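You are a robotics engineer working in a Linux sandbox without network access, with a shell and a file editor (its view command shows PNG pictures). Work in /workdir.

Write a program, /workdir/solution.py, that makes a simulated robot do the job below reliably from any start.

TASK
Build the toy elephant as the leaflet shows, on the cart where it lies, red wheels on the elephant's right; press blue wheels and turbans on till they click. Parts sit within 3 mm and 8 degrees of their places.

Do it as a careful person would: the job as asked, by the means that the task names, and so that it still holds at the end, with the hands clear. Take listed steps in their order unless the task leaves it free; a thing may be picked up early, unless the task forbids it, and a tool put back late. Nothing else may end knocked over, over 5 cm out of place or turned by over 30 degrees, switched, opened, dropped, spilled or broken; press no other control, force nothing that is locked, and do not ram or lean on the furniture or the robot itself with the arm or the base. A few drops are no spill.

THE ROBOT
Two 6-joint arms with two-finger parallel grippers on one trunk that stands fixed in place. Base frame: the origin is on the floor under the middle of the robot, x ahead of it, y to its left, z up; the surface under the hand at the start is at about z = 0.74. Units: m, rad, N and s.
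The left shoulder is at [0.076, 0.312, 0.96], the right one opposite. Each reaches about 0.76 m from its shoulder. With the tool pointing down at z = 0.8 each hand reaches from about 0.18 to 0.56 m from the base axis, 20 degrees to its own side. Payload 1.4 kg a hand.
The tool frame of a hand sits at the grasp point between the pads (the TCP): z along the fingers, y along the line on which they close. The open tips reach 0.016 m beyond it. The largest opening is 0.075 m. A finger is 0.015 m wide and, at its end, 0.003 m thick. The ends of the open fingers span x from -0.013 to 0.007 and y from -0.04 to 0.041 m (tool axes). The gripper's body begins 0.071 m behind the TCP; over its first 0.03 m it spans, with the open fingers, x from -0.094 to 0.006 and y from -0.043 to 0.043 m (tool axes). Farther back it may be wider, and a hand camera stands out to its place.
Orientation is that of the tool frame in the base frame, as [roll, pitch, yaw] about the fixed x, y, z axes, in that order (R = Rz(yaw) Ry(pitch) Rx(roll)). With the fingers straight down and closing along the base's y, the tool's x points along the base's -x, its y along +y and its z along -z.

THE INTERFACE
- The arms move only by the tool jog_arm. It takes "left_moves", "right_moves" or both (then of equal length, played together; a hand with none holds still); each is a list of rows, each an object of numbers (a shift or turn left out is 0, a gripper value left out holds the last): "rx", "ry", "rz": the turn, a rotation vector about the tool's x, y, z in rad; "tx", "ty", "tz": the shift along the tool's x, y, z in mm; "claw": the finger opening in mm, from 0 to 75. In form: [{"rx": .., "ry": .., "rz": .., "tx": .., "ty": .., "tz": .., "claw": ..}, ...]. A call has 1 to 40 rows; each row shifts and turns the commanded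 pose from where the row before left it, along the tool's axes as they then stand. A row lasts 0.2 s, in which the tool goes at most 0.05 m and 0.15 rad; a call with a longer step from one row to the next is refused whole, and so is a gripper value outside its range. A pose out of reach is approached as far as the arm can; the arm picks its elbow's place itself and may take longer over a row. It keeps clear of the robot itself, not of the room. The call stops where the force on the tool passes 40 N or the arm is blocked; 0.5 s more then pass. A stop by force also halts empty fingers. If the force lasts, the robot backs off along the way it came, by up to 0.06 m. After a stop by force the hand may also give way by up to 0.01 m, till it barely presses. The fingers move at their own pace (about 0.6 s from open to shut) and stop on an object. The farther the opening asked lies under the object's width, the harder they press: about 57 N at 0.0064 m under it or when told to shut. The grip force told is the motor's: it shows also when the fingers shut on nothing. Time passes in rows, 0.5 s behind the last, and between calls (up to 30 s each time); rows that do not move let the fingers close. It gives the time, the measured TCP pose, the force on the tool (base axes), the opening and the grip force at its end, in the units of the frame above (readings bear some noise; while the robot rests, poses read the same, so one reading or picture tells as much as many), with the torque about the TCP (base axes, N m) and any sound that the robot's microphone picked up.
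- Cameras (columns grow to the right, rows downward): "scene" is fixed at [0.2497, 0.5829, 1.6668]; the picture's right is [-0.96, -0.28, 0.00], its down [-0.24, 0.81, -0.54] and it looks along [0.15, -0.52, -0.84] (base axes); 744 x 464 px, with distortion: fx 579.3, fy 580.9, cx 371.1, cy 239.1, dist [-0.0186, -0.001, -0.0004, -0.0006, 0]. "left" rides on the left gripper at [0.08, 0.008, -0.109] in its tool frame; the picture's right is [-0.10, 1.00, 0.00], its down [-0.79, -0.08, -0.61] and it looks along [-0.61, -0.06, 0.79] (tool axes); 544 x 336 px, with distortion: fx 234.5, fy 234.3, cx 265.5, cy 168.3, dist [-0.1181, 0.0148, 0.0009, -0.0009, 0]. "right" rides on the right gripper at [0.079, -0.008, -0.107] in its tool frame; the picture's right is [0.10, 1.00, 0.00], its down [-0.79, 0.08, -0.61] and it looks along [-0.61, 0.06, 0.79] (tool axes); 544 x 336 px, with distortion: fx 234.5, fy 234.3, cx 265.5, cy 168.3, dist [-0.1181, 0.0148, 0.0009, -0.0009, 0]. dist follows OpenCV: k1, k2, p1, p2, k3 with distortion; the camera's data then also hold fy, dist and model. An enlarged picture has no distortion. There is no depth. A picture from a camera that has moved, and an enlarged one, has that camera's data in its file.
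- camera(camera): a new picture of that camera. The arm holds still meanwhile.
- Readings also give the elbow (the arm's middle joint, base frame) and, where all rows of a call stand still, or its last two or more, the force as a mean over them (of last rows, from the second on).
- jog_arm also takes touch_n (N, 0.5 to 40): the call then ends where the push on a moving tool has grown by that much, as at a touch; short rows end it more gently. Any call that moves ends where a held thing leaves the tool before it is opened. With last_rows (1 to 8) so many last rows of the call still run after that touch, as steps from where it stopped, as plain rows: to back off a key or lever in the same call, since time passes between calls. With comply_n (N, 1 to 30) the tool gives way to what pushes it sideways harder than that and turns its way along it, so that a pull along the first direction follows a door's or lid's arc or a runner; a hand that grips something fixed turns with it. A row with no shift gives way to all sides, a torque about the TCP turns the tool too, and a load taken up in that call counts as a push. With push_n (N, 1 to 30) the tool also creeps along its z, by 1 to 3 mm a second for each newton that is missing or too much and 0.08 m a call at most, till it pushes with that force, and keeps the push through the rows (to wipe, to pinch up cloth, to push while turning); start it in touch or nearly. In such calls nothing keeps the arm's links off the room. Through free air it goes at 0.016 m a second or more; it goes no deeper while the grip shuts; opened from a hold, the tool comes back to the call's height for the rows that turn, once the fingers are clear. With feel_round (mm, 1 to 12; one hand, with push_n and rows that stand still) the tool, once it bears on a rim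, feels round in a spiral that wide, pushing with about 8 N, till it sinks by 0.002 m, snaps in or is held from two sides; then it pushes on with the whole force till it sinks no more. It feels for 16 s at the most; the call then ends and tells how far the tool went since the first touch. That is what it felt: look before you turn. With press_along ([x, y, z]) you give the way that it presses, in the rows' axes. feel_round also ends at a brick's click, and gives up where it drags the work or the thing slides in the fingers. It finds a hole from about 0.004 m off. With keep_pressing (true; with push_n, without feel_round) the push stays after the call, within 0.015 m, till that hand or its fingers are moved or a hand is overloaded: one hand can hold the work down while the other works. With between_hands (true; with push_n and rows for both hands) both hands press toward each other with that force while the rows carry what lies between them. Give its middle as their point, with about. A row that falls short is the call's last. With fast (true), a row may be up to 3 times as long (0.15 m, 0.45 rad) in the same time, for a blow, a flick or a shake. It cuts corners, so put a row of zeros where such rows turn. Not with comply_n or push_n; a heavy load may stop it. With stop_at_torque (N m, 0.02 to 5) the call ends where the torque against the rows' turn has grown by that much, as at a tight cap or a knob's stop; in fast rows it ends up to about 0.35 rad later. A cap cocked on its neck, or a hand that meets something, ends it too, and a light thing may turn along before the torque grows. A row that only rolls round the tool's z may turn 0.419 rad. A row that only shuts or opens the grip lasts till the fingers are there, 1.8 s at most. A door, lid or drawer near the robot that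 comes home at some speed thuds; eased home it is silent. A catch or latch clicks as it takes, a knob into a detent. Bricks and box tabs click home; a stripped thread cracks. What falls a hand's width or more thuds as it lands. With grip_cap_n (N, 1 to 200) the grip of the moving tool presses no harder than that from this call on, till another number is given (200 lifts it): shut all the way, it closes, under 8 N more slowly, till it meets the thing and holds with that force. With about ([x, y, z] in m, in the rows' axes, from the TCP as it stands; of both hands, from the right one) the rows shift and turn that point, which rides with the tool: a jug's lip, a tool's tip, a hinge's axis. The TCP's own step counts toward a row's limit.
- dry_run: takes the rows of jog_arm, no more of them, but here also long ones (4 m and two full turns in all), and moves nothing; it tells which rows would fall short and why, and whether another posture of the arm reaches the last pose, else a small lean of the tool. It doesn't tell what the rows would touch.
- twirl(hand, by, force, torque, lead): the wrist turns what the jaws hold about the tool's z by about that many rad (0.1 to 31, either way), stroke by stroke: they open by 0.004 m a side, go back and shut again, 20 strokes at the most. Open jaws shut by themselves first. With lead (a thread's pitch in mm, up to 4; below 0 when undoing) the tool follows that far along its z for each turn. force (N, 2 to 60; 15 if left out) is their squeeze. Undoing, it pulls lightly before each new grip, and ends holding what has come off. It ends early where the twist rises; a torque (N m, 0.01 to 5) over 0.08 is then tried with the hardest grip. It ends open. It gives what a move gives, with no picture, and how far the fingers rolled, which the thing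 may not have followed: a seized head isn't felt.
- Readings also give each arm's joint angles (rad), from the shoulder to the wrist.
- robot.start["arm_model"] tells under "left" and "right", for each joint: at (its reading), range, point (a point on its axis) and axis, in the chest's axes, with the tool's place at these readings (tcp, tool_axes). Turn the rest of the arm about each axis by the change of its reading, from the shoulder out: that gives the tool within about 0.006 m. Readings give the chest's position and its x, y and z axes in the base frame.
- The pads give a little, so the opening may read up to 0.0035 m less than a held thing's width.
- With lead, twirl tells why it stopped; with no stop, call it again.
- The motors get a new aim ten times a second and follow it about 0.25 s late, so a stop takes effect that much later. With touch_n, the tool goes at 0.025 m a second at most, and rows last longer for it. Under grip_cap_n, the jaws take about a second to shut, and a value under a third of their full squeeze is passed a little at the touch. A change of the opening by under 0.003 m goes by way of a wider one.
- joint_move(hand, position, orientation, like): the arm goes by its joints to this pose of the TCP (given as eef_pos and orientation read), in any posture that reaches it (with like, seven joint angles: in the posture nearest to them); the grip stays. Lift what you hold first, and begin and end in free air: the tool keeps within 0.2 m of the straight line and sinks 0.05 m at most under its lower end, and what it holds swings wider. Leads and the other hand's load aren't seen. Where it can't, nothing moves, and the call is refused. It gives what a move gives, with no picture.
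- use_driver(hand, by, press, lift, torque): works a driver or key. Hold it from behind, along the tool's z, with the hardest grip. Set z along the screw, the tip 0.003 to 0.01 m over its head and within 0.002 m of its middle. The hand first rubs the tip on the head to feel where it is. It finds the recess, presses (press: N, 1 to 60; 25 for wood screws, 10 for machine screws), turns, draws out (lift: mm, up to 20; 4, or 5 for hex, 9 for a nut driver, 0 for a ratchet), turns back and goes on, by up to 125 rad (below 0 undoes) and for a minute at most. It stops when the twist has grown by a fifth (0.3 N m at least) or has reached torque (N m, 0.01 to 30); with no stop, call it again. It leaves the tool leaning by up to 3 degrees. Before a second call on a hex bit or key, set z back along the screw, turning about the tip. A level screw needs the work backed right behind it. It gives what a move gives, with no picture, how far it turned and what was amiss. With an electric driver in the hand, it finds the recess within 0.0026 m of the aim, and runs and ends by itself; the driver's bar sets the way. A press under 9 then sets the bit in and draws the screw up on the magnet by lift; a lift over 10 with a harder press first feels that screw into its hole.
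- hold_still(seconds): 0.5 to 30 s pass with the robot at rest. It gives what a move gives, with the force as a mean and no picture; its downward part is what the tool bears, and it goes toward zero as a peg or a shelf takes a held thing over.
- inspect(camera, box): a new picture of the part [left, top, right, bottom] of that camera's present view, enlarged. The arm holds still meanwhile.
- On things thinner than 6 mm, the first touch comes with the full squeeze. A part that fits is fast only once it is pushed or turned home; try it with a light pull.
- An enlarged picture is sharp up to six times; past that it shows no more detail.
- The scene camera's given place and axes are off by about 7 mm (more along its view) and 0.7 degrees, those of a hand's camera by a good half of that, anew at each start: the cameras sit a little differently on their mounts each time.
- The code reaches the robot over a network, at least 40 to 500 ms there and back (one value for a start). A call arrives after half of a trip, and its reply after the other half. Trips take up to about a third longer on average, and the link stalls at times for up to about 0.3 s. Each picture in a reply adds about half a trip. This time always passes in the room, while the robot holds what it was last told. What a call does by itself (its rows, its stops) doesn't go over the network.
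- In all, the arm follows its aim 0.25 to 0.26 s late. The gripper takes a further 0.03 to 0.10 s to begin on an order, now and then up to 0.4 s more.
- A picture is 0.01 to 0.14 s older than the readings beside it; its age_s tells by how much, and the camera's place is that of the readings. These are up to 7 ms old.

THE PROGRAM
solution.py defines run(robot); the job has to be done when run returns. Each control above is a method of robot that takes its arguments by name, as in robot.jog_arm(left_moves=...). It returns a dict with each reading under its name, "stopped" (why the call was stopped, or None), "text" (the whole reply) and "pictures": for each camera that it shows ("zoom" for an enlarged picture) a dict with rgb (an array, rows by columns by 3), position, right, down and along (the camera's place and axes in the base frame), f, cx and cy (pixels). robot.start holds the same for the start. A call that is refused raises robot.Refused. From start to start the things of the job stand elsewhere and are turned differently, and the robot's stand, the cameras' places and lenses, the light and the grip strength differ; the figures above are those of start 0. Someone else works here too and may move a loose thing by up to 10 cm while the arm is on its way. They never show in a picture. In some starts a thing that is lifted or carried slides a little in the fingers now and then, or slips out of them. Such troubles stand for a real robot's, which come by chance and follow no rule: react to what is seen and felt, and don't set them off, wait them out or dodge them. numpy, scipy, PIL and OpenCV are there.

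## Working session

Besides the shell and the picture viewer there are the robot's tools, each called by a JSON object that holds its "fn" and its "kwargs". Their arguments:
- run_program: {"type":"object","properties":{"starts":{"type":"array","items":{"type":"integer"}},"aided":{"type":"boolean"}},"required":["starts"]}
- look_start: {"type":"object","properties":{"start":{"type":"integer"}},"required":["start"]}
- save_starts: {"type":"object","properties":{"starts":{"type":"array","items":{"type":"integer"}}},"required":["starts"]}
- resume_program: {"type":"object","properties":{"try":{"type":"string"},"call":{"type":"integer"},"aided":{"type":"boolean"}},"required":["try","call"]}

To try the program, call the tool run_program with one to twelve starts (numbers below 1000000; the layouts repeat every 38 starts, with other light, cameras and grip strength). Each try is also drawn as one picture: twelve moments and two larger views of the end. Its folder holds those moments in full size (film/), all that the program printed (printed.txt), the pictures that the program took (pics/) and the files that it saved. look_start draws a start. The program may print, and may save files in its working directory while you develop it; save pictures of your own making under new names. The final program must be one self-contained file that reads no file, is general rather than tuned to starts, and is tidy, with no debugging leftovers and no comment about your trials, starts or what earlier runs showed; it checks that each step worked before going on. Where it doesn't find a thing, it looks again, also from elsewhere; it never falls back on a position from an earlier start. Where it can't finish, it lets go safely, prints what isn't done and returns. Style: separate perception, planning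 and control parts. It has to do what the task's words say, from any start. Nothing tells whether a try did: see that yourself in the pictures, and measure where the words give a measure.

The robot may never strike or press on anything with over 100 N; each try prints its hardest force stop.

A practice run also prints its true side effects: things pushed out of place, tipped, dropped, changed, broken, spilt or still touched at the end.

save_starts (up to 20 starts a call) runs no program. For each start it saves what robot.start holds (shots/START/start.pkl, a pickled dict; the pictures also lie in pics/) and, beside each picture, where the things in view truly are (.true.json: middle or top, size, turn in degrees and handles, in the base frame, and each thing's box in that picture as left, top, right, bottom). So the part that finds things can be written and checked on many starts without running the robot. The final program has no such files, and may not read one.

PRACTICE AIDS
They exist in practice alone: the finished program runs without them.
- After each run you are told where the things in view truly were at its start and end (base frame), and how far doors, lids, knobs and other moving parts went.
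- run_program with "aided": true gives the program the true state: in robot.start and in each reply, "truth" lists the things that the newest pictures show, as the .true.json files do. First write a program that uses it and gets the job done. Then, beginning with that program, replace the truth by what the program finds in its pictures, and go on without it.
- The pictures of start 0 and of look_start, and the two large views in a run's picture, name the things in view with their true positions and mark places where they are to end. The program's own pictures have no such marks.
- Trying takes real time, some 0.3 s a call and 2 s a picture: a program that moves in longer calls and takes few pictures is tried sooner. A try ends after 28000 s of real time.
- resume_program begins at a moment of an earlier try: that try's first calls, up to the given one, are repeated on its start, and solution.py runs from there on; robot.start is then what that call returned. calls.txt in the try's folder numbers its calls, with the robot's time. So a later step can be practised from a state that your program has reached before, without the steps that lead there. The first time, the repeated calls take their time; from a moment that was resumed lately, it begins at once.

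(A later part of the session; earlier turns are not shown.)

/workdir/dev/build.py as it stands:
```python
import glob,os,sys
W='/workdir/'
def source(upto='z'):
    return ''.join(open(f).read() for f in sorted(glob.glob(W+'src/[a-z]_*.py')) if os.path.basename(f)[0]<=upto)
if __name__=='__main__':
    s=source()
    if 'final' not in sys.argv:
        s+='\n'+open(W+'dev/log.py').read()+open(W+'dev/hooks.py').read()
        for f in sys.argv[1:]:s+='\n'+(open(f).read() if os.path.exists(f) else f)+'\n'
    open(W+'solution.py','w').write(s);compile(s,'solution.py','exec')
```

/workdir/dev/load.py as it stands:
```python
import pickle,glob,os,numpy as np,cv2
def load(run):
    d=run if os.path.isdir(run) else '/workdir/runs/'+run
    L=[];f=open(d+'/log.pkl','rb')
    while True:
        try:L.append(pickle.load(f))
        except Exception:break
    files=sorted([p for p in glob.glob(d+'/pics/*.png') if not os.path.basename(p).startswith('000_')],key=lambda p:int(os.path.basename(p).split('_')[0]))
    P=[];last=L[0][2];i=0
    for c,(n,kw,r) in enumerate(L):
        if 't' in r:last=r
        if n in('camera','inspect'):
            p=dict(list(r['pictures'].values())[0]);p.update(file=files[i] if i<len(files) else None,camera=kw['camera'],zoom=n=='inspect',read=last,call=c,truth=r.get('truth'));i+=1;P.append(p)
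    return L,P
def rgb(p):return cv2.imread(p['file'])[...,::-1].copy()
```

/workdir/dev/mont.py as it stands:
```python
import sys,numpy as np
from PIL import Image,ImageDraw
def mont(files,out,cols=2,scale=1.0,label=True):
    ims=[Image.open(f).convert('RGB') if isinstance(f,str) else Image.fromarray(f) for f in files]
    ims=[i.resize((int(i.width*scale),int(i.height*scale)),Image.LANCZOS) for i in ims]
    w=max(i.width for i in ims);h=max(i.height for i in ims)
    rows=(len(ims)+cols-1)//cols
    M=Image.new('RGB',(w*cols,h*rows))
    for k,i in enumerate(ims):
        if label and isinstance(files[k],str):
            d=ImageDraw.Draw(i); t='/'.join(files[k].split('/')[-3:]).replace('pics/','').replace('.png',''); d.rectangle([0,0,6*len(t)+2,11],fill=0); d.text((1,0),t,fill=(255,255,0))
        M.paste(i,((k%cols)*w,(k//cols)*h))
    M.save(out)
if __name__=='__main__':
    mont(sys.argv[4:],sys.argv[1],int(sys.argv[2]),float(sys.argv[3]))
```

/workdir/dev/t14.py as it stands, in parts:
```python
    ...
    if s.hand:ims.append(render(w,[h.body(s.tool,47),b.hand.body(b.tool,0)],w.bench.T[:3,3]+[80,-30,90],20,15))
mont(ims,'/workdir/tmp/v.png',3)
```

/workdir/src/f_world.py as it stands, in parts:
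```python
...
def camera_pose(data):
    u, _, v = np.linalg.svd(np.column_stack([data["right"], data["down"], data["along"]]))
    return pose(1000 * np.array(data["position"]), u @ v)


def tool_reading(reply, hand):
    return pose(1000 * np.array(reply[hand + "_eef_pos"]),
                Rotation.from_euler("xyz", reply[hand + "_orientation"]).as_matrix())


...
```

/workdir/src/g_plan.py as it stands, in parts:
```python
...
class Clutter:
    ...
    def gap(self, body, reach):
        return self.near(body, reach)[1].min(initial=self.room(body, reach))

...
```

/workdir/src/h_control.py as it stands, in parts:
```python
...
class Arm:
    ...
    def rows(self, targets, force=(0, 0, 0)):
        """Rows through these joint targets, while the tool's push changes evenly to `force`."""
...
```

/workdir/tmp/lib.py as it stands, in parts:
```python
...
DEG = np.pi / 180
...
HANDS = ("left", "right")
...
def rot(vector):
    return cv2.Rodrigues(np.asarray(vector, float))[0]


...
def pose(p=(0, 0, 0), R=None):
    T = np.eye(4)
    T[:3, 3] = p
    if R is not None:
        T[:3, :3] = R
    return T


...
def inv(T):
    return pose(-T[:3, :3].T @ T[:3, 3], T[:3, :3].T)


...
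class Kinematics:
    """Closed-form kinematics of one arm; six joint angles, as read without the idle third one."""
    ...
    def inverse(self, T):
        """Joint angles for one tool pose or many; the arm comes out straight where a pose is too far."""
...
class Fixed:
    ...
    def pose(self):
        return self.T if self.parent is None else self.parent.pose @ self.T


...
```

```bash
cd /workdir/runs/013_start1; cut -c1-210 printed.txt | head -120; ls *.jpg | tr '\n' ' '
```

```text
[4 9s]  observe -> scene 0.73x1069 cart
[6 12s]  find -> parasol True scene [ 3.1 11.3  0.1] [ 619.1 -168.7  776.1] up-0.63
[7 13s]  find -> elephant True scene [-4.2 10.9 -0.1] [584.8 410.9 790.9] up1.00
[9 16s]  find -> saddle True scene [-4.   7.  -0.4] [314.  430.  759.6] up1.00
[10 17s]  find -> seat True scene [-1.8  6.5 -0.2] [291.2 339.5 750.8] up1.00
[11 18s]  find -> rider True scene [ 1.7 10.  -0.2] [679.7  98.  763.8] up1.00
[12 20s]  find -> rider True scene [ 0.9  6.8 -0.1] [364.9  18.8 763.9] up1.00
[12 20s]  find -> guard False scene   up1.00
[13 21s]  find -> turban True scene [3.  7.8 0.2] [ 462.  -167.2  748.2] up1.00
[14 22s]  find -> turban True scene [1.4 7.9 0.2] [473.4 -84.1 748.2] up1.00
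[15 25s]  view -> left True [-128.5 -107.   362.7]
[16 26s]  observe -> left 0.68x473 cart[-4.   0.9  0.3]
[16 26s]  find -> guard False left   up1.00
[17 33s]  view -> left True [ 24.3 134.5 300.1]
[18 34s]  observe -> left 0.71x543 cart[-3.8  1.3  0.3]
[18 34s]  find -> guard False left   up1.00
[19 34s]  find_fingers -> True [  78.6    6.5 -109.5]
[21 43s]  view -> right True [-168.4   -3.9  363.4]
[22 44s]  observe -> right 0.65x589 cart[-1.6  0.5  0.3]
[23 44s]  find -> guard True right [-0.1 -1.7  0.2] [ 281.9 -196.7  762.2] up1.00
[23 44s]  find -> guard False right   up1.00
[24 46s]  view -> right True [-127.9   51.4  299.9]
[25 47s]  observe -> right 0.77x613 cart[-1.9  0.9  0.4]
[26 47s]  find -> guard True right [-0.8  1.3  0.1] [ 504.2 -140.7  762.1] up1.00
[27 48s]  find_fingers -> True [  81.5   -8.7 -110.2]
[30 55s]  follow -> saddle True s0.44x132 / s0.47x132 err[-3.3 -0.5 -0.1] sd[0.24, 0.22, 0.11]
[31 56s]  follow -> seat True s0.55x153 / s0.57x153 err[-2.9 -0.9  0. ] sd[0.18, 0.17, 0.11]
[32 57s]  follow -> rider True s0.76x97 / s0.74x96 err[-1.1  0.5 -0.1] sd[0.21, 0.18, 0.11]
[33 58s]  follow -> rider True s0.58x89 / s0.63x90 err[-1.5 -0.6  0.1] sd[0.23, 0.22, 0.27]
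[34 59s]  follow -> guard True s0.68x92 / s0.70x92 err[-1.2 -1.   0.3] sd[0.2, 0.21, 0.11]
[35 60s]  follow -> guard True s0.76x96 / s0.76x96 err[-1.   0.5  0.2] sd[0.19, 0.18, 0.11]
[35 60s] next_carry front axle <left c0.5 z[0.0, -0.53, -0.85] x[-1. -0.  0.] at[400.5 184.3 780.4] o0>
[35 61s]  next_carry -> <axle 0.4 to front axle>
[35 61s] take axle <left c0.0 z[-0.0, 0.01, -1.0] x[-1. -0.  0.] at[445.2 368.2 790.8] o31>
[39 66s]   follow -> axle True l0.76x160 l0.68x137 / l0.77x160 l0.68x133 err[-1.9 -0.2 -0.5] sd[0.2, 0.12, 0.17]
[48 73s]   follow -> axle True l0.70x157 / l0.61x117 err[-2.1  0.1 -0.4] sd[0.24, 0.16, 0.16]
[52 79s]   follow -> axle True l0.70x128 / l0.75x149 err[-2.2  0.3  0.9] sd[0.32, 0.17, 0.51] inhand[ 0.1  0.2 21.6][-0.0, -1.0, 0.012] w12.3
[52 79s] bring <axle 0.4 to front axle>
[54 85s]   follow -> axle True l0.70x114 / l0.73x109 err[-2.6 -0.7  0.9] sd[0.26, 0.16, 0.39] inhand[ 0.2  0.1 21.9][-0.001, -1.0, 0.005] w12.3
[54 85s] insert <left c0.4 z[-0.0, -0.01, -1.0] x[-1. -0.  0.] at[400.9 179.8 789.5] o18> front axle None
[55 95s]   view -> right True [-209.8 -178.    49.3]
[56 96s]   settle -> None ['83.5', '1.5'] d=83.3 lat[-0.4 -0.  -1.3] F[0.8 0.5 0.6]
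[63 103s]   settle -> None ['78.5', '0.8'] d=78.4 lat[0.4 0.  0.3] F[0.3 0.3 1.5]
[65 105s]   follow -> axle True l0.66x93 r0.34x160 / l0.70x88 r0.33x160 err[-1.7 -0.5 -0.1] sd[0.19, 0.15, 0.19] inhand[ 0.1  0.  22.1][-0.002, -1.0, 0.003] w12.3
[67 108s]   settle -> None ['77.0', '0.5'] d=77.6 lat[-0.3 -0.  -0. ] F[-2.6  1.   0.3]
[74 125s]   feed -> True ['0'] d=12.0 lat[-0.5 -0.   0.4] F[-3.2  1.6  0.3]
[77 129s] back <left c0.5 z[0.0, -0.53, -0.85] x[-1. -0.  0.] at[400.5 184.3 780.4] o0> axle 12
[83 136s]   follow -> axle True l0.75x160 r0.18x104 s0.48x99 l0.78x160 err[-2.6 -0.2  0.1] sd[0.15, 0.13, 0.22]
[94 151s]  follow -> axle True l0.79x160 s0.18x160 r0.18x90 / l0.78x160 s0.15x160 r0.18x91 err[-2.8  0.7  1. ] sd[0.26, 0.3, 0.3]
confirm front axle True [-0.7 -0.6 -0.1] [-0.  -0.   0.5]
[97 155s]  follow -> saddle False r0.21x85 s0.38x132 / r0.22x85 s0.39x132 err[-3.5  0.1 -0.1] sd[0.19, 0.18, 0.11]
[99 157s]  follow -> rider True r0.41x118 s0.74x96 / r0.39x118 s0.70x96 err[-1.2  1.6 -0.2] sd[0.19, 0.14, 0.11]
[102 160s]  follow -> rider True r0.46x118 l0.78x105 s0.58x91 / r0.45x120 l0.80x106 s0.59x88 err[-1.5 -0.   0.1] sd[0.13, 0.13, 0.09]
[104 162s]  follow -> guard True l0.73x90 s0.74x92 / l0.73x90 s0.68x92 err[-0.9 -0.5  0.3] sd[0.15, 0.19, 0.11]
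[106 164s]  follow -> guard True s0.75x96 l0.60x49 / s0.74x96 l0.60x48 err[-1.3  0.8  0.2] sd[0.16, 0.17, 0.1]
[109 169s]  find -> saddle False scene   up1.00
[114 182s]  find -> saddle True scene [-3.2  0.1 -0.1] [314.8 423.1 759.9] up1.00
[114 182s] next_carry rear axle <left c0.6 z[0.23, -0.53, -0.82] x[-1.  -0.  -0.3] at[556.4 186.5 780.1] o0>
[114 183s]  next_carry -> <axle 0.4 to rear axle>
[114 183s] take axle <left c0.0 z[-0.09, 0.01, -1.0] x[-1.  -0.   0.1] at[370.  368.2 790.3] o31>
[118 189s]   follow -> axle True l0.83x160 l0.72x119 / l0.83x160 l0.73x121 err[-2.6  0.4 -0.6] sd[0.17, 0.12, 0.13]
[123 194s]   follow -> axle True l0.76x126 / l0.73x114 err[-2.6  0.4 -0.6] sd[0.21, 0.16, 0.13]
[130 203s]   follow -> axle True l0.65x141 / l0.76x154 err[-3.4  0.1 -0. ] sd[0.3, 0.17, 0.54] inhand[ 4.   0.1 22.1][-0.006, -1.0, 0.0] w12.0
[130 203s] bring <axle 0.4 to rear axle>
[132 210s]   follow -> axle True l0.71x124 / l0.77x160 err[-2.2  0.8  0.3] sd[0.38, 0.2, 0.45] inhand[ 3.6  0.1 24. ][-0.008, -1.0, 0.005] w12.0
[132 210s] insert <left c0.4 z[0.17, 0.0, -0.98] x[-1.  -0.  -0.2] at[560.  181.9 790.5] o18> rear axle None
[132 211s]   view -> right False [-413.7 -599.5  333.3]
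[133 214s]   settle -> None ['83.5', '1.5'] d=84.0 lat[-0.3 -0.  -0.2] F[-4.   0.8 -0.5]
[135 215s]   settle -> None ['78.5', '0.8'] d=78.1 lat[ 0.2  0.  -0.1] F[ 2.5 -0.7 -1.5]
[136 216s]   follow -> axle True l0.73x111 / l0.72x112 err[-1.8  0.7  0.2] sd[0.34, 0.2, 0.43] inhand[ 3.4  0.  24.1][-0.005, -1.0, 0.006] w12.0
[136 216s]   settle -> None ['78.5', '0.8'] d=78.6 lat[-0.2 -0.  -1. ] F[ 2.5 -0.7 -1.5]
[137 217s]   follow -> axle True l0.71x110 / l0.70x115 err[-1.7  0.7  0.1] sd[0.32, 0.17, 0.4] inhand[ 3.2 -0.  24.2][-0.006, -1.0, 0.006] w12.0
[144 224s]   settle -> None ['77.0', '0.5'] d=76.7 lat[2. 0. 0.] F[ 1.1 -0.6  0. ]
[148 238s]    stir -> None ['0'] d=48.7 lat[0.5 0.  0.3] F[ 3.6 -0.4 -0.7]
[150 250s]    stir -> None ['0'] d=30.0 lat[0.5 0.  1. ] F[ 0.2  0.2 -0.6]
[152 256s]   feed -> True ['0'] d=15.0 lat[ 0.5  0.  -0. ] F[-3.9  1.6  0.2]
[155 260s] back <left c0.6 z[0.23, -0.53, -0.82] x[-1.  -0.  -0.3] at[556.4 186.5 780.1] o0> axle 12
[160 268s]   follow -> axle True l0.76x160 s0.60x94 l0.78x160 err[-1.6  1.1 -0.1] sd[0.15, 0.12, 0.18]
rear axle: the hand doesn't get to its pose
[169 276s]  follow -> saddle False s0.38x131 / s0.38x131 err[-3.5 -0.1 -0.1] sd[0.17, 0.16, 0.1]
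[171 277s]  follow -> rider True s0.76x95 l0.59x42 / s0.75x95 l0.58x42 err[-1.3  1.4 -0.3] sd[0.19, 0.16, 0.1]
[172 278s]  follow -> rider True s0.62x89 / s0.65x89 err[-1.5 -0.1  0.1] sd[0.22, 0.21, 0.26]
[173 279s]  follow -> guard True s0.73x92 / s0.72x93 err[-1.  -0.7  0.4] sd[0.18, 0.19, 0.12]
[175 281s]  follow -> guard True l0.63x98 s0.75x96 / l0.61x98 s0.70x96 err[-1.1  0.7  0.2] sd[0.14, 0.17, 0.1]
[178 286s]  find -> saddle True scene [-3.5 -0.  -0.1] [314.5 423.  759.9] up1.00
[178 286s] next_carry front blue wheel <left c0.5 z[0.0, -0.53, -0.84] x[-1. -0.  0.] at[399.5 184.6 780.4] o0>
[178 289s]  next_carry -> <wheel 2.1 to front blue wheel>
[178 289s] take wheel <right c0.5 z[-0.0, 0.64, -0.77] x[ 0.  -0.8 -0.6] at[446.8 -29.1 773.2] o65>
[183 303s]   follow -> wheel True r0.57x160 s0.43x160 r0.59x160 / r0.58x160 s0.43x160 r0.61x160 err[-1.3  0.3 -0.1] sd[0.11, 0.12, 0.07]
[195 316s]   follow -> wheel False r0.39x160 s0.37x160 / r0.38x160 s0.38x160 err[-1.3  0.3 -0.1] sd[0.11, 0.12, 0.07]
front blue wheel: the wheel isn't where it was
[197 320s]  follow -> saddle False s0.40x132 / s0.38x132 err[-3.3  0.1 -0.1] sd[0.21, 0.2, 0.1]
[199 321s]  follow -> rider True s0.76x96 l0.60x44 / s0.75x96 l0.60x44 err[-1.2  1.4 -0.4] sd[0.18, 0.16, 0.11]
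[200 323s]  follow -> rider True s0.63x90 / s0.63x89 err[-1.4  0.   0.1] sd[0.19, 0.19, 0.15]
[201 324s]  follow -> guard True s0.74x93 / s0.73x93 err[-1.  -0.6  0.4] sd[0.17, 0.19, 0.13]
[203 327s]  find -> wheel False scene   up-0.00
[204 329s]  find -> saddle True scene [-3.4  0.1 -0.1] [314.6 423.1 759.9] up1.00
[208 344s]  find -> wheel True scene [ 0.1 -0.7 -4. ] [448.1 -20.7 764. ] up0.00
[208 344s] next_carry front blue wheel <left c0.5 z[0.0, -0.53, -0.85] x[-1. -0.  0.] at[399.6 184.5 780.4] o0>
[208 352s]  next_carry -> <wheel 2.1 to front blue wheel>
[208 352s] take wheel <right c0.5 z[-0.0, 0.64, -0.77] x[ 0.  -0.8 -0.6] at[366.7 -29.5 773.3] o65>
[212 363s]   follow -> wheel True r0.62x160 s0.44x160 r0.64x160 / r0.61x160 s0.44x160 r0.64x160 err[-1.3 -0.1 -0.1] sd[0.11, 0.12, 0.08]
[220 370s]   follow -> wheel True r0.43x160 s0.34x160 / r0.43x160 s0.35x160 err[-1.5 -0.2 -0.1] sd[0.13, 0.13, 0.08]
[224 378s]   follow -> wheel True r0.33x160 s0.52x160 / r0.34x160 s0.52x160 err[-1.5 -0.3  0. ] sd[0.13, 0.13, 0.18] inhand[-3.1 -0.1 10. ][0.765, 0.001, -0.644] w46.2
[224 378s] bring <wheel 2.1 to front blue wheel>
[227 386s]   follow -> wheel False r0.25x160 s0.21x71 / r0.16x160 s0.46x29 err[-2.2  0.5  0. ] sd[0.64, 0.57, 0.54] inhand[-3.1 -0.1 10. ][0.765, 0.001, -0.644] w46.2
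front blue wheel: the wheel isn't seen in the hand
[227 386s] Traceback (most recent call last):
  File "solution.py", line 2441, in run
    try:_run(_Spy(robot))
        ~~~~^^^^^^^^^^^^^
  File "solution.py", line 2357, in run
    Builder(robot).build()
    ~~~~~~~~~~~~~~~~~~~~^^
  File "solution.py", line 2318, in build
    self.advance(site)
    ~~~~~~~~~~~~^^^^^^
  File "solution.py", line 2334, in advance
    stance = fitter.bring(transfer)
  File "solution.py", line 2390, in g
v0004_obs.jpg v0016_obs.jpg v0018_obs.jpg v0022_obs.jpg v0025_obs.jpg v0030_saddle.jpg v0031_seat.jpg v0032_rider.jpg v0033_rider.jpg v0034_guard.jpg v0035_guard.jpg v0039_axle.jpg v0048_axle.jpg v0052_axle.jpg v0054_axle.jpg v0065_axle.jpg v0083_axle.jpg v0094_axle.jpg v0097_saddle.jpg v0099_rider.jpg v0102_rider.jpg v0104_guard.jpg v0106_guard.jpg v0118_axle.jpg v0123_axle.jpg v0130_axle.jpg v0132_axle.jpg v0136_axle.jpg v0137_axle.jpg v0160_axle.jpg v0169_saddle.jpg v0171_rider.jpg v0172_rider.jpg v0173_guard.jpg v0175_guard.jpg v0183_wheel.jpg v0195_wheel.jpg v0197_saddle.jpg v0199_rider.jpg v0200_rider.jpg v0201_guard.jpg v0212_wheel.jpg v0220_wheel.jpg v0224_wheel.jpg v0227_wheel.jpg 
```

```bash
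cd /workdir; cat > dev/sh.py <<'E'
import sys,glob,cv2,numpy as np
run=glob.glob('/workdir/runs/'+sys.argv[1])[0];rows=[];W=1850;tiles=[]
for a in sys.argv[2:]:
    for f in sorted(glob.glob(f'{run}/v{int(a):04d}_*.jpg')):
        im=cv2.imread(f);cv2.putText(im,f.split('/')[-1],(3,14),0,.5,(0,255,255),1);tiles.append(im[:,:W])
row=[]
for t in tiles+[None]:
    if t is None or sum(x.shape[1] for x in row)+t.shape[1]>W:
        r=np.hstack(row);rows.append(r);row=[]
    row.append(t)
w=max(r.shape[1] for r in rows)
cv2.imwrite('/workdir/tmp/v.png',np.vstack([np.pad(r,((0,0),(0,w-r.shape[1]),(0,0))) for r in rows]))
E
python dev/sh.py 013_start1 65 137 83 195 169 227 30
```

```text
(no output)
```

View /workdir/tmp/v.png

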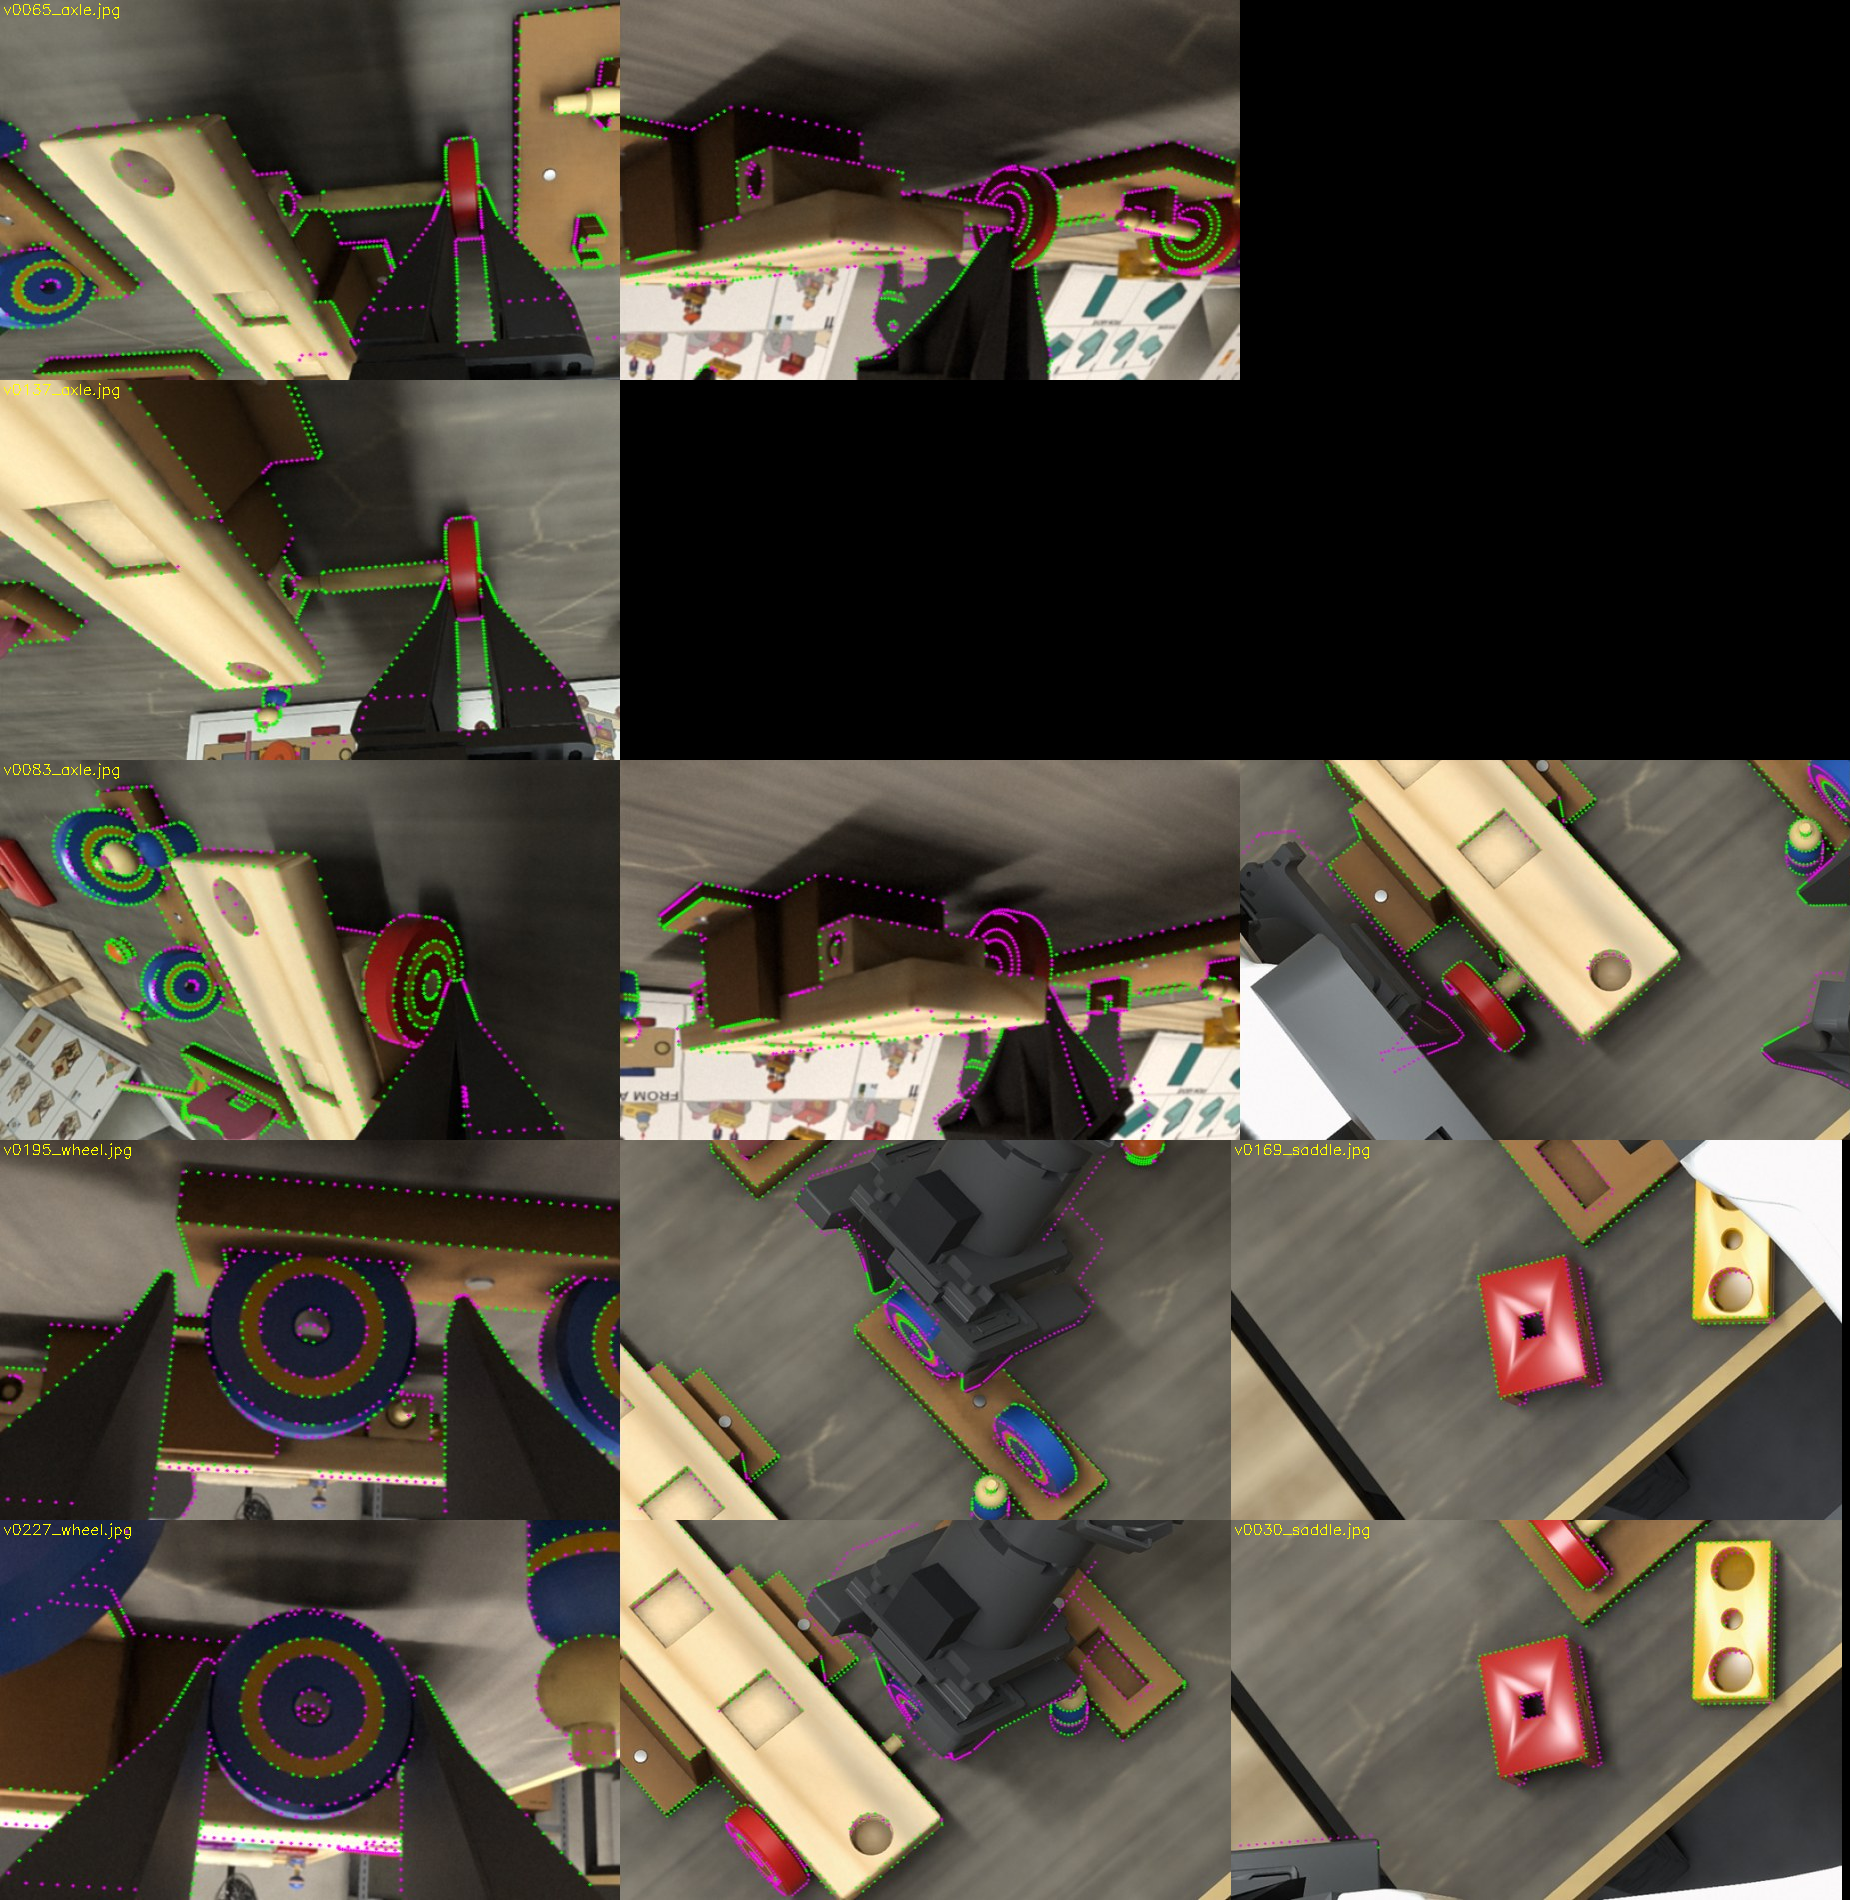

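```bash
cd /workdir/dev; cat > trk.py <<'E'
from off import *
def track(run,h):
    L,_=load(run);k=Kinematics(h);cmd=tool_reading(L[0][2],h);out=[]
    for c,(n,kw,r) in enumerate(L):
        if n!='jog_arm' or h+'_moves' not in kw:continue
        A=[]
        for row in kw[h+'_moves']:
            cmd=cmd@pose([row.get(a,0) for a in('tx','ty','tz')],rot([row.get(a,0) for a in('rx','ry','rz')]));A.append(k.inverse(cmd))
        T=tool_reading(r,h);out.append(dict(c=c,A=np.array(A),q=k.inverse(T),cmd=cmd,T=T,F=np.array(r[h+'_contact_force']),t=r['t'],r=r))
        if r['stopped'] or 'out of reach' in r['text']:break
    return out
if __name__=='__main__':
    D=track(sys.argv[1],sys.argv[2]);p=D[0]
    for d in D:
        if int(sys.argv[3])<=d['c']<=int(sys.argv[4]):print(d['c'],len(d['A']),'daim',(d['A'][-1]-p['A'][-1])/DEG,'lag',(d['A'][-1]-d['q'])/DEG,'dcmd',(d['cmd']-p['cmd'])[:3,3].round(1),'dx',(d['T']-p['T'])[:3,3].round(1))
        p=d
E
python trk.py 013_start1 left 131 168
```

```text
131 15 daim [ 15.18  29.07 -47.91   4.33  -0.55  16.11] lag [ 0.17  0.56 -0.82  0.37  0.2   0.24] dcmd [ 189.1 -116.8  -24.4] dx [ 191.  -116.3  -19.3]
133 1 daim [ 0.21  0.09 -0.29 -0.11 -0.72  0.2 ] lag [ 0.26  0.53 -0.89  0.31 -0.07  0.21] dcmd [ 1.3 -4.2  0.5] dx [ 0.8 -2.6  0. ]
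134 2 daim [ 0.63  0.18 -0.38  0.23  0.32  0.54] lag [ 0.32  0.55 -0.82  0.35  0.22  0.19] dcmd [-0.  -5.1  0.2] dx [ 0.6 -5.5  0.7]
135 1 daim [ 0.05  0.02  0.05  0.02  0.31 -0.06] lag [ 0.24  0.14 -0.03 -0.25  0.27  0.11] dcmd [-0.3  0.5 -0.4] dx [-0.1 -0.4 -0.5]
138 1 daim [-0.05 -0.37  0.71 -1.02 -1.16 -0.38] lag [ 0.21 -0.3  -0.12 -0.08 -0.54 -0.13] dcmd [ 1.4 -2.8  0.2] dx [ 0.6 -0.8 -3.9]
139 1 daim [-0.08 -0.53 -0.25  0.71 -0.23 -0.13] lag [ 0.13 -0.67 -0.02 -0.36 -0.28 -0.1 ] dcmd [-0.2  0.1  5.5] dx [-2.  -1.1  2.8]
140 1 daim [-0.12 -0.26  0.3  -0.64  0.28  0.07] lag [ 0.07 -0.43 -0.11 -0.08 -0.13 -0.11] dcmd [2.1 1.6 1. ] dx [3.4 0.5 2.6]
141 1 daim [-0.09  0.42 -0.26  0.62  0.11 -0.03] lag [ 0.16  0.13 -0.81  0.62  0.01 -0.09] dcmd [-2.3  1.4 -2.6] dx [-1.4  1.6 -0.8]
142 1 daim [ 0.07  0.7  -0.75  0.57  0.17  0.03] lag [ 0.08  0.75 -1.37  0.78  0.08 -0.15] dcmd [-0.6 -0.1 -2.7] dx [-1.1 -1.   0.1]
143 1 daim [-0.05  0.27 -0.31  0.11  0.03 -0.09] lag [-0.    0.29 -0.26  0.07  0.03 -0.16] dcmd [ 0.4  0.6 -0.9] dx [ 1.8 -0.1  0. ]
144 1 daim [-0.12 -0.58  1.17 -0.94 -0.09  0.01] lag [ 0.   -0.23  0.66 -0.45  0.03 -0.14] dcmd [-0.3  0.8 -0.2] dx [ 0.8  0.7 -0.5]
145 3 daim [ 0.75 -0.03 -0.16  0.11  0.24  0.9 ] lag [ 0.07 -0.38  0.19 -0.26  0.15  0.08] dcmd [-0.2 -6.7  1. ] dx [-2.3 -6.  -2.4]
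146 3 daim [ 0.73  0.34 -0.65  0.49  0.24  0.66] lag [ 0.24 -0.09 -0.18  0.    0.39  0.18] dcmd [-0.5 -6.3 -0.1] dx [-0.3 -5.4  0.8]
147 7 daim [ 1.34  0.68 -1.11  0.67  0.29  1.31] lag [ 0.46  0.64 -1.1   0.87  0.04  0.36] dcmd [ -0.7 -12.1  -0.9] dx [ 0.8 -9.2  1.3]
148 24 daim [ 0.06 -0.28  0.33 -0.6  -1.5  -0.22] lag [ 0.17  0.14 -0.61  0.67 -0.07 -0.19] dcmd [ 0.8 -4.9  1.1] dx [ 0.7 -7.6 -1. ]
149 7 daim [ 1.71  1.31 -2.4   1.65  1.8   2.05] lag [ 0.24  0.33 -0.42  0.33  0.21  0.25] dcmd [ -0.5 -11.7  -0.8] dx [ -0.3 -11.6   1.6]
150 24 daim [ 0.49 -0.26  0.28 -0.64 -1.44  0.17] lag [ 0.2   0.08 -0.36  0.42 -0.08  0.04] dcmd [ 0.3 -8.9  1.2] dx [ 0.4 -8.6 -0.7]
151 7 daim [ 1.64  1.64 -3.03  2.04  1.75  1.85] lag [ 0.19  0.57 -0.87  0.67  0.05  0.16] dcmd [ -0.4 -11.2  -0.9] dx [ -0.5 -11.6   1.1]
152 4 daim [ 0.7   0.67 -1.27  0.7   0.01  0.68] lag [ 0.42  0.19 -0.11 -0.03  0.03  0.25] dcmd [-0.2 -6.9 -0.2] dx [ 0.1 -4.7 -0.2]
153 2 daim [-0.43 -0.29  0.09  0.02 -0.05 -0.39] lag [ 0.08  0.04 -0.29  0.24 -0.06 -0.16] dcmd [1.2 3.8 2.1] dx [0.3 0.8 0. ]
154 2 daim [0. 0. 0. 0. 0. 0.] lag [ 0.07  0.03 -0.27  0.23 -0.06 -0.17] dcmd [0. 0. 0.] dx [ 0.  -0.1  0. ]
155 8 daim [-0.14 -1.68 -4.52  5.82  0.07  0.04] lag [-0.08 -0.43 -0.19  0.06  0.07 -0.03] dcmd [ 1.   1.2 34.1] dx [-0.7  0.  30.5]
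156 2 daim [0. 0. 0. 0. 0. 0.] lag [ 0.08 -0.46  0.03  0.07  0.14 -0.03] dcmd [0. 0. 0.] dx [1.2 1.  0.7]
157 14 daim [-12.55  -4.8   26.87 -27.56 -33.78 -11.96] lag [-0.09  0.3   0.28 -0.46 -0.34  0.01] dcmd [ -5.7  28.3 -49.5] dx [ -4.4  27.9 -42.6]
161 2 daim [ 1.13  0.19  0.2  -0.87  0.36  1.79] lag [ 0.37  0.4  -0.74  0.31  0.07  0.17] dcmd [ -0.3 -10.2  -1.9] dx [-2.2 -7.  -4.7]
162 2 daim [ 0.39  0.05 -1.14  1.06  0.31 -0.31] lag [ 0.27  0.19 -0.23  0.08  0.3   0.02] dcmd [ 1.7 -2.5  3.6] dx [ 2.7 -4.1  4.4]
163 1 daim [-0.05 -0.29  0.86 -0.62  0.22 -0.18] lag [ 0.29 -0.36  1.03 -0.78  0.58  0.04] dcmd [-1.3  1.1 -1.5] dx [ 0.6  0.6 -0.5]
164 1 daim [-0.   -0.68  0.73 -0.69  0.25  0.07] lag [ 0.22 -0.67  0.42 -0.42  0.52  0.05] dcmd [0.8 0.6 2.5] dx [-2.3  0.2 -2.8]
165 1 daim [-0.07 -0.17 -0.36  0.42 -0.12  0.01] lag [ 0.19 -0.75  0.01 -0.25  0.4   0.02] dcmd [1.  0.2 3. ] dx [-0.9  0.3  0.4]
166 1 daim [-0.04  0.   -0.5   0.13 -0.14 -0.02] lag [ 0.14 -0.26 -0.28  0.3   0.2  -0.06] dcmd [ 2.3 -0.   2.4] dx [ 4.3 -0.1  5.2]
167 1 daim [-0.08  0.71 -0.14  0.59 -0.24 -0.12] lag [ 0.09  0.27 -0.12  0.08  0.04  0.04] dcmd [-3.6  0.3 -5.4] dx [-1.9  0.3 -0.5]
```

```bash
cd /workdir/dev; cat > t15.py <<'E'
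from trk import *
L,P=load('013_start1')
M={h:inv(tool_reading(L[0][2],h))@camera_pose(L[0][2]['pictures'][h]) for h in HANDS}
print(*[f"{p['call']}{p['camera'][0]}{gap(camera_pose(p)@inv(M[p['camera']]),tool_reading(p['read'],p['camera']))[:3].round(1)}" for p in P if p['camera']!='scene'])
print({k:v for k,v in P[20].items() if k not in('read','truth')})
print([(c,len(kw.get('left_moves',[])),r['t']) for c,(n,kw,r) in enumerate(L) if 't' in r and 130<c<170])
for d in track('013_start1','left'):
    if 160<d['c']<168:print(d['q']/DEG,np.array(d['r']['left_joint angles'])/DEG,(d['cmd']-d['T'])[:3,3],d['F'])
E
python t15.py; python trk.py 013_start1 left 40 90 | cut -c1-200
```

```text
16l[0.3 0.3 0. ] 18l[-0.5  0.2 -0.1] 19l[-0.5  0.1  0. ] 22r[-0.2 -0.5 -0. ] 23r[-0.3 -0.5 -0. ] 25r[-0.9 -0.4 -0.1] 26r[-0.6 -0.4  0.1] 27r[-0.6 -0.4  0.1] 38l[-0.   0.2 -0.2] 39l[-0.   0.2 -0.2] 48l[-0.   0.1 -0.2] 52l[ 0.1 -0.1  0.5] 54l[-0.  -0.3 -0.1] 64l[ 0.  -0.1  0.1] 65r[-0.5  0.3  0.9] 80l[0.1 0.1 0.3] 81r[-0.6  0.3  0.9] 83l[0.1 0.1 0.2] 92l[ 0.3  0.1 -0.1] 94r[-0.6  0.2  0.7] 96r[-0.6  0.2  0.7] 98r[-0.6  0.2  0.7] 100r[-0.6  0.2  0.7] 101l[ 0.3  0.1 -0.2] 103l[ 0.3  0.2 -0.1] 106l[ 0.3  0.2 -0.3] 117l[-0.   0.2 -0.2] 118l[-0.   0.2 -0.2] 123l[-0.1  0.  -0.1] 130l[ 0.2 -0.1 -0.1] 132l[-0.  -0.1 -0.2] 136l[ 0.   0.2 -0.2] 137l[ 0.   0.2 -0.4] 158l[ 0.   0.4 -0.2] 160l[ 0.1  0.2 -0. ] 171l[-0.1  0.2  0.2] 174l[-0.1  0.2  0.2] 181r[-0.4  0.2  0.6] 182r[-0.4  0.1  0.4] 194r[-0.5  0.3  0.4] 199l[-0.2  0.3  0.1] 210r[-1.   0.5  0.6] 211r[-1.   0.5  0.6] 219r[-0.6  0.5  0.7] 223r[-0.5  0.6  0.5] 226r[-0.8  0.5  0.4]
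{'position': array([0.04, 0.33, 2.12]), 'right': array([-0.65, -0.76,  0.  ]), 'down': array([-0.72,  0.61, -0.33]), 'along': array([ 0.25, -0.21, -0.94]), 'f': 608.2, 'cx': 371.1, 'cy': 239.1, 'fy': 609.8, 'dist': array([-0.02, -0.  , -0.  , -0.  ,  0.  ]), 'model': 'radial', 'age_s': 0.038, 'file': '/workdir/runs/013_start1/pics/035_scene.png', 'camera': 'scene', 'zoom': False, 'call': 29}
[(131, 15, 167.6), (133, 1, 169.6), (134, 2, 170.6), (135, 1, 171.4), (138, 1, 172.7), (139, 1, 173.5), (140, 1, 174.4), (141, 1, 175.2), (142, 1, 175.9), (143, 1, 176.7), (144, 1, 177.5), (145, 3, 178.7), (146, 3, 179.9), (147, 7, 181.9), (148, 24, 187.2), (149, 7, 189.2), (150, 24, 194.6), (151, 7, 196.6), (152, 4, 198.0), (153, 2, 199.0), (154, 2, 200.2), (155, 8, 202.3), (156, 2, 204.2), (157, 14, 207.5), (161, 2, 209.3), (162, 2, 210.2), (163, 1, 211.0), (164, 1, 211.8), (165, 1, 212.6), (166, 1, 213.4), (167, 1, 214.2)]
[ 1.27 57.31 71.46 32.15 59.15  2.66] [ 1.32 57.41  0.   71.28 32.2  59.07  2.58] [ 1.07 -3.22 -0.24] [-6.4 -0.3  0.9]
[ 1.77 57.57 69.81 33.44 59.23  2.5 ] [ 1.72 57.52  0.   69.9  33.4  59.19  2.41] [ 0.08 -1.63 -1.  ] [-7.9 -0.1  0.7]
[ 1.69 57.83 69.41 33.69 59.17  2.3 ] [ 1.72 57.7   0.   69.61 33.58 59.19  2.29] [-1.83 -1.11 -2.01] [ 1.1 -0.1  0.1]
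[ 1.76 57.46 70.76 32.64 59.48  2.36] [ 1.78 57.41  0.   70.87 32.49 59.47  2.41] [ 1.25 -0.74  3.26] [ 3.9  0.5 -1.1]
[ 1.73 57.37 70.8  32.89 59.48  2.39] [ 1.72 57.41  0.   70.82 32.89 59.47  2.41] [ 3.14 -0.81  5.87] [ 0.   0.2 -1.2]
[ 1.74 56.89 70.6  32.47 59.54  2.45] [ 1.72 56.89  0.   70.47 32.6  59.47  2.41] [ 1.09 -0.72  3.05] [2.2 0.6 0.5]
[ 1.7  57.06 70.29 33.28 59.45  2.23] [ 1.72 57.01  0.   70.3  33.29 59.47  2.18] [-0.64 -0.71 -1.86] [-2.2 -1.1 -0.3]
40 1 daim [ 0.21  0.13 -0.2   0.54 -1.09 -0.09] lag [ 0.17  0.13  0.03  0.01 -0.12 -0.14] dcmd [-0.7 -4.7 -0. ] dx [ 1.6 -4.2  0. ]
41 1 daim [-0.12 -0.28  0.44 -0.12  0.26  0.19] lag [-0.   -0.04  0.19  0.04 -0.1  -0.05] dcmd [-1.7  1.2  0.3] dx [-0.8  0.2 -0.3]
42 1 daim [-0.23 -0.12  0.04  0.1  -0.03  0.08] lag [ 0.07 -0.24  0.37 -0.18  0.06  0.04] dcmd [-0.6  1.4  0.7] dx [-1.   1.4  0.1]
43 3 daim [-0.03  1.39  1.51 -2.9   0.24  0.05] lag [-0.05  0.2   0.29 -0.39  0.09  0.07] dcmd [ -0.6   0.8 -15.9] dx [ -0.6  -0.1 -13.2]
44 1 daim [-0.1   0.13 -0.31 -0.04 -0.04  0.03] lag [-0.07  0.3  -0.13 -0.19  0.06 -0.11] dcmd [1.6 0.8 0.2] dx [ 0.2  0.4 -0.7]
45 4 daim [-0.09  1.84  1.08 -2.76 -0.04 -0.31] lag [-0.17  0.18  0.03 -0.34 -0.01 -0.26] dcmd [ -0.4   0.7 -17.2] dx [ -0.3   0.1 -17.4]
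46 1 daim [-0.13 -0.12 -0.11 -0.08 -0.1  -0.09] lag [-0.05  0.16  0.23 -0.45  0.02 -0.27] dcmd [1.3 0.9 1.1] dx [1.9 1.7 1.7]
47 1 daim [ 0.11  0.01  0.23 -0.09  0.08 -0.01] lag [ 0.02  0.09  0.3  -0.3   0.09 -0.31] dcmd [-1.  -0.7 -0.9] dx [-0.2 -0.3 -1.2]
49 1 daim [-0.11 -0.49  0.24 -0.03  0.13  0.29] lag [-0.02 -0.08  0.01 -0.06  0.17  0.05] dcmd [-0.1  0.9  2.4] dx [-1.3  0.5  0.2]
50 2 daim [0. 0. 0. 0. 0. 0.] lag [-0.06 -0.13  0.09 -0.2   0.15  0.01] dcmd [0. 0. 0.] dx [-0.2 -0.3  0. ]
51 9 daim [ 0.07 -2.73 -2.31  4.92  0.02 -0.02] lag [-0.17 -0.4  -0.68  0.51  0.02 -0.07] dcmd [ 0.8 -0.3 28.5] dx [-1.3 -1.  23.7]
53 12 daim [ 15.93  -5.65  18.07 -12.02  -1.65  16.08] lag [ 0.2   0.04  0.55 -0.61 -0.19  0.23] dcmd [ -45.7 -120.6  -31.5] dx [ -41.6 -117.1  -24. ]
56 1 daim [ 0.8  -0.19  0.33 -0.28  0.47  0.43] lag [ 0.31 -0.29  0.41 -0.45  0.27 -0.03] dcmd [-1.  -3.7 -0.1] dx [-2.3 -4.4 -2.5]
57 2 daim [ 0.83 -0.12 -0.48  0.29  0.4   0.58] lag [ 0.18 -0.43 -0.22 -0.01  0.18  0.12] dcmd [ 1.7 -4.6  2.3] dx [-1.1 -4.6 -0.7]
58 1 daim [-0.09 -0.22 -0.54  0.5  -0.27  0.08] lag [-0.1  -0.51 -0.37  0.08 -0.11  0.06] dcmd [ 2.1 -0.6  3.2] dx [ 1.1 -1.4  2.2]
59 1 daim [-0.35 -0.04 -0.01 -0.08 -0.35 -0.06] lag [-0.11 -0.38 -0.18 -0.01 -0.04  0.  ] dcmd [0.7 1.1 0.2] dx [1.9 0.6 1.6]
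60 1 daim [-0.12  0.23  0.2  -0.09  0.25 -0.06] lag [-0.1  -0.16 -0.03 -0.19  0.11  0.07] dcmd [-1.4  1.7 -2. ] dx [-0.5  1.2 -0.1]
61 1 daim [ 0.03  0.24  0.16 -0.24  0.15  0.11] lag [ 0.02  0.22 -0.13  0.    0.27  0.05] dcmd [-0.8  0.3 -2. ] dx [ 0.5  0.4 -0.3]
62 1 daim [ 0.15  0.27 -0.2   0.35  0.18 -0.05] lag [ 0.14  0.32 -0.15  0.14  0.35 -0.03] dcmd [-1.  -0.2 -0.8] dx [-0.1  0.1 -0.3]
63 1 daim [ 0.19  0.08  0.05  0.11  0.05 -0.09] lag [ 0.09  0.35 -0.15  0.21  0.3  -0.14] dcmd [-1.2 -0.8 -0.6] dx [-0.8 -1.1 -0.4]
66 1 daim [ 0.52 -0.01 -0.23  0.38  0.34  0.38] lag [ 0.27  0.21 -0.37 -0.03  0.33 -0.09] dcmd [-0.4 -2.4  1. ] dx [-3.1 -0.9 -0.4]
67 1 daim [ 0.09 -0.16 -0.11 -0.45 -0.09 -0.04] lag [ 0.31  0.   -0.17 -0.32  0.31  0.11] dcmd [ 2.9 -1.2  1. ] dx [ 2.5 -0.7  0.6]
68 3 daim [ 0.86  0.06 -0.12 -0.05 -0.04  0.98] lag [ 0.3   0.09 -0.24  0.19  0.36  0.22] dcmd [-0.1 -6.2  0. ] dx [ 1.8 -6.6  0. ]
69 3 daim [ 0.83  0.26 -0.34  0.52  0.02  0.89] lag [ 0.14  0.18 -0.34  0.2   0.29  0.24] dcmd [-1.7 -5.5 -0.2] dx [-2.1 -6.2  0.1]
70 7 daim [ 1.74  0.42 -0.76  0.35 -0.07  1.83] lag [ 0.13  0.2  -0.34  0.3   0.16  0.21] dcmd [ -0.1 -12.5   0.1] dx [  0.4 -12.3   0.1]
71 7 daim [ 1.72  0.5  -0.88  0.4  -0.14  1.78] lag [ 0.19  0.18 -0.19  0.22  0.14 -0.07] dcmd [ -0.2 -12.7   0. ] dx [  0.5 -12.6   0.4]
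72 7 daim [ 1.72  0.55 -0.94  0.42 -0.09  1.66] lag [ 0.16  0.54 -0.72  0.48  0.08 -0.11] dcmd [ -0.4 -12.6  -0.1] dx [ -1.7 -12.3   0.3]
73 7 daim [ 1.67  0.72 -1.24  0.56 -0.09  1.63] lag [ 0.19  0.34 -0.44  0.23 -0.11 -0.02] dcmd [  0.1 -12.6  -0.1] dx [  0.6 -11.9  -0.3]
74 4 daim [ 0.88  0.37 -0.65  0.27 -0.15  0.87] lag [ 0.36  0.29 -0.34 -0.04  0.03  0.09] dcmd [-0.1 -7.   0. ] dx [-0.4 -6.   0.2]
75 2 daim [-0.24 -0.26  0.1   0.09 -0.04 -0.24] lag [ 0.19  0.03 -0.08 -0.11 -0.01 -0.09] dcmd [0.3 1.6 1.3] dx [0.5 0.3 0.6]
76 2 daim [0. 0. 0. 0. 0. 0.] lag [ 0.16  0.05 -0.1  -0.05 -0.02 -0.11] dcmd [0. 0. 0.] dx [ 0.1 -0.2  0. ]
77 8 daim [-0.11 -3.63 -2.68  6.    0.03 -0.13] lag [ 0.2  -0.43 -0.29  0.25  0.04  0.07] dcmd [ 1.7  0.4 34. ] dx [ 0.7  0.9 30.3]
78 2 daim [0. 0. 0. 0. 0. 0.] lag [ 0.19 -0.39 -0.31  0.22  0.04  0.07] dcmd [0. 0. 0.] dx [-0.1  0.   0.2]
79 14 daim [-17.16   4.85  11.24 -16.35 -32.1  -16.83] lag [-0.15 -0.11  0.71 -0.76 -0.33 -0.09] dcmd [ -3.8  32.1 -47.3] dx [ -1.   30.3 -42.5]
84 2 daim [ 1.11 -0.94  0.88 -1.32 -0.07  1.98] lag [ 0.29 -0.73  0.34 -0.15  0.02  0.2 ] dcmd [ 0.1 -8.2  3.2] dx [-1.3 -6.2 -1.3]
85 1 daim [ 0.38 -0.23 -0.38  0.72  0.48 -0.24] lag [ 0.18 -0.42 -0.11  0.16  0.15 -0.18] dcmd [-0.  -1.   1.9] dx [-1.1 -2.1  2.6]
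86 1 daim [-0.08  0.56 -0.51  0.24  0.02 -0.5 ] lag [ 0.13  0.08 -0.27  0.17  0.01 -0.38] dcmd [ 0.9  0.8 -1.9] dx [1.4 0.7 0.4]
87 1 daim [-0.08  0.51 -0.04 -0.08 -0.23 -0.15] lag [-0.09  0.38 -0.22  0.13 -0.16 -0.36] dcmd [-1.   0.  -2.5] dx [-0.2 -0.9 -0.9]
88 1 daim [-0.26  0.12  0.09 -0.06 -0.16  0.08] lag [-0.05  0.36 -0.2   0.13 -0.14 -0.2 ] dcmd [-0.4  1.1 -0.7] dx [-0.2  1.4 -0.8]
89 10 daim [ 2.95 -0.4   0.64 -2.35  0.22  3.83] lag [ 0.19 -0.12 -0.08  0.18  0.05 -0.01] dcmd [  0.1 -19.9   0.6] dx [  0.  -18.8  -1.6]
90 3 daim [ 0.37 -0.32 -0.26  0.51 -1.48 -0.19] lag [ 0.5  -0.43 -0.27  0.04 -1.02  0.17] dcmd [-0.5 -5.7  5.1] dx [-2.2 -0.9  1. ]
```

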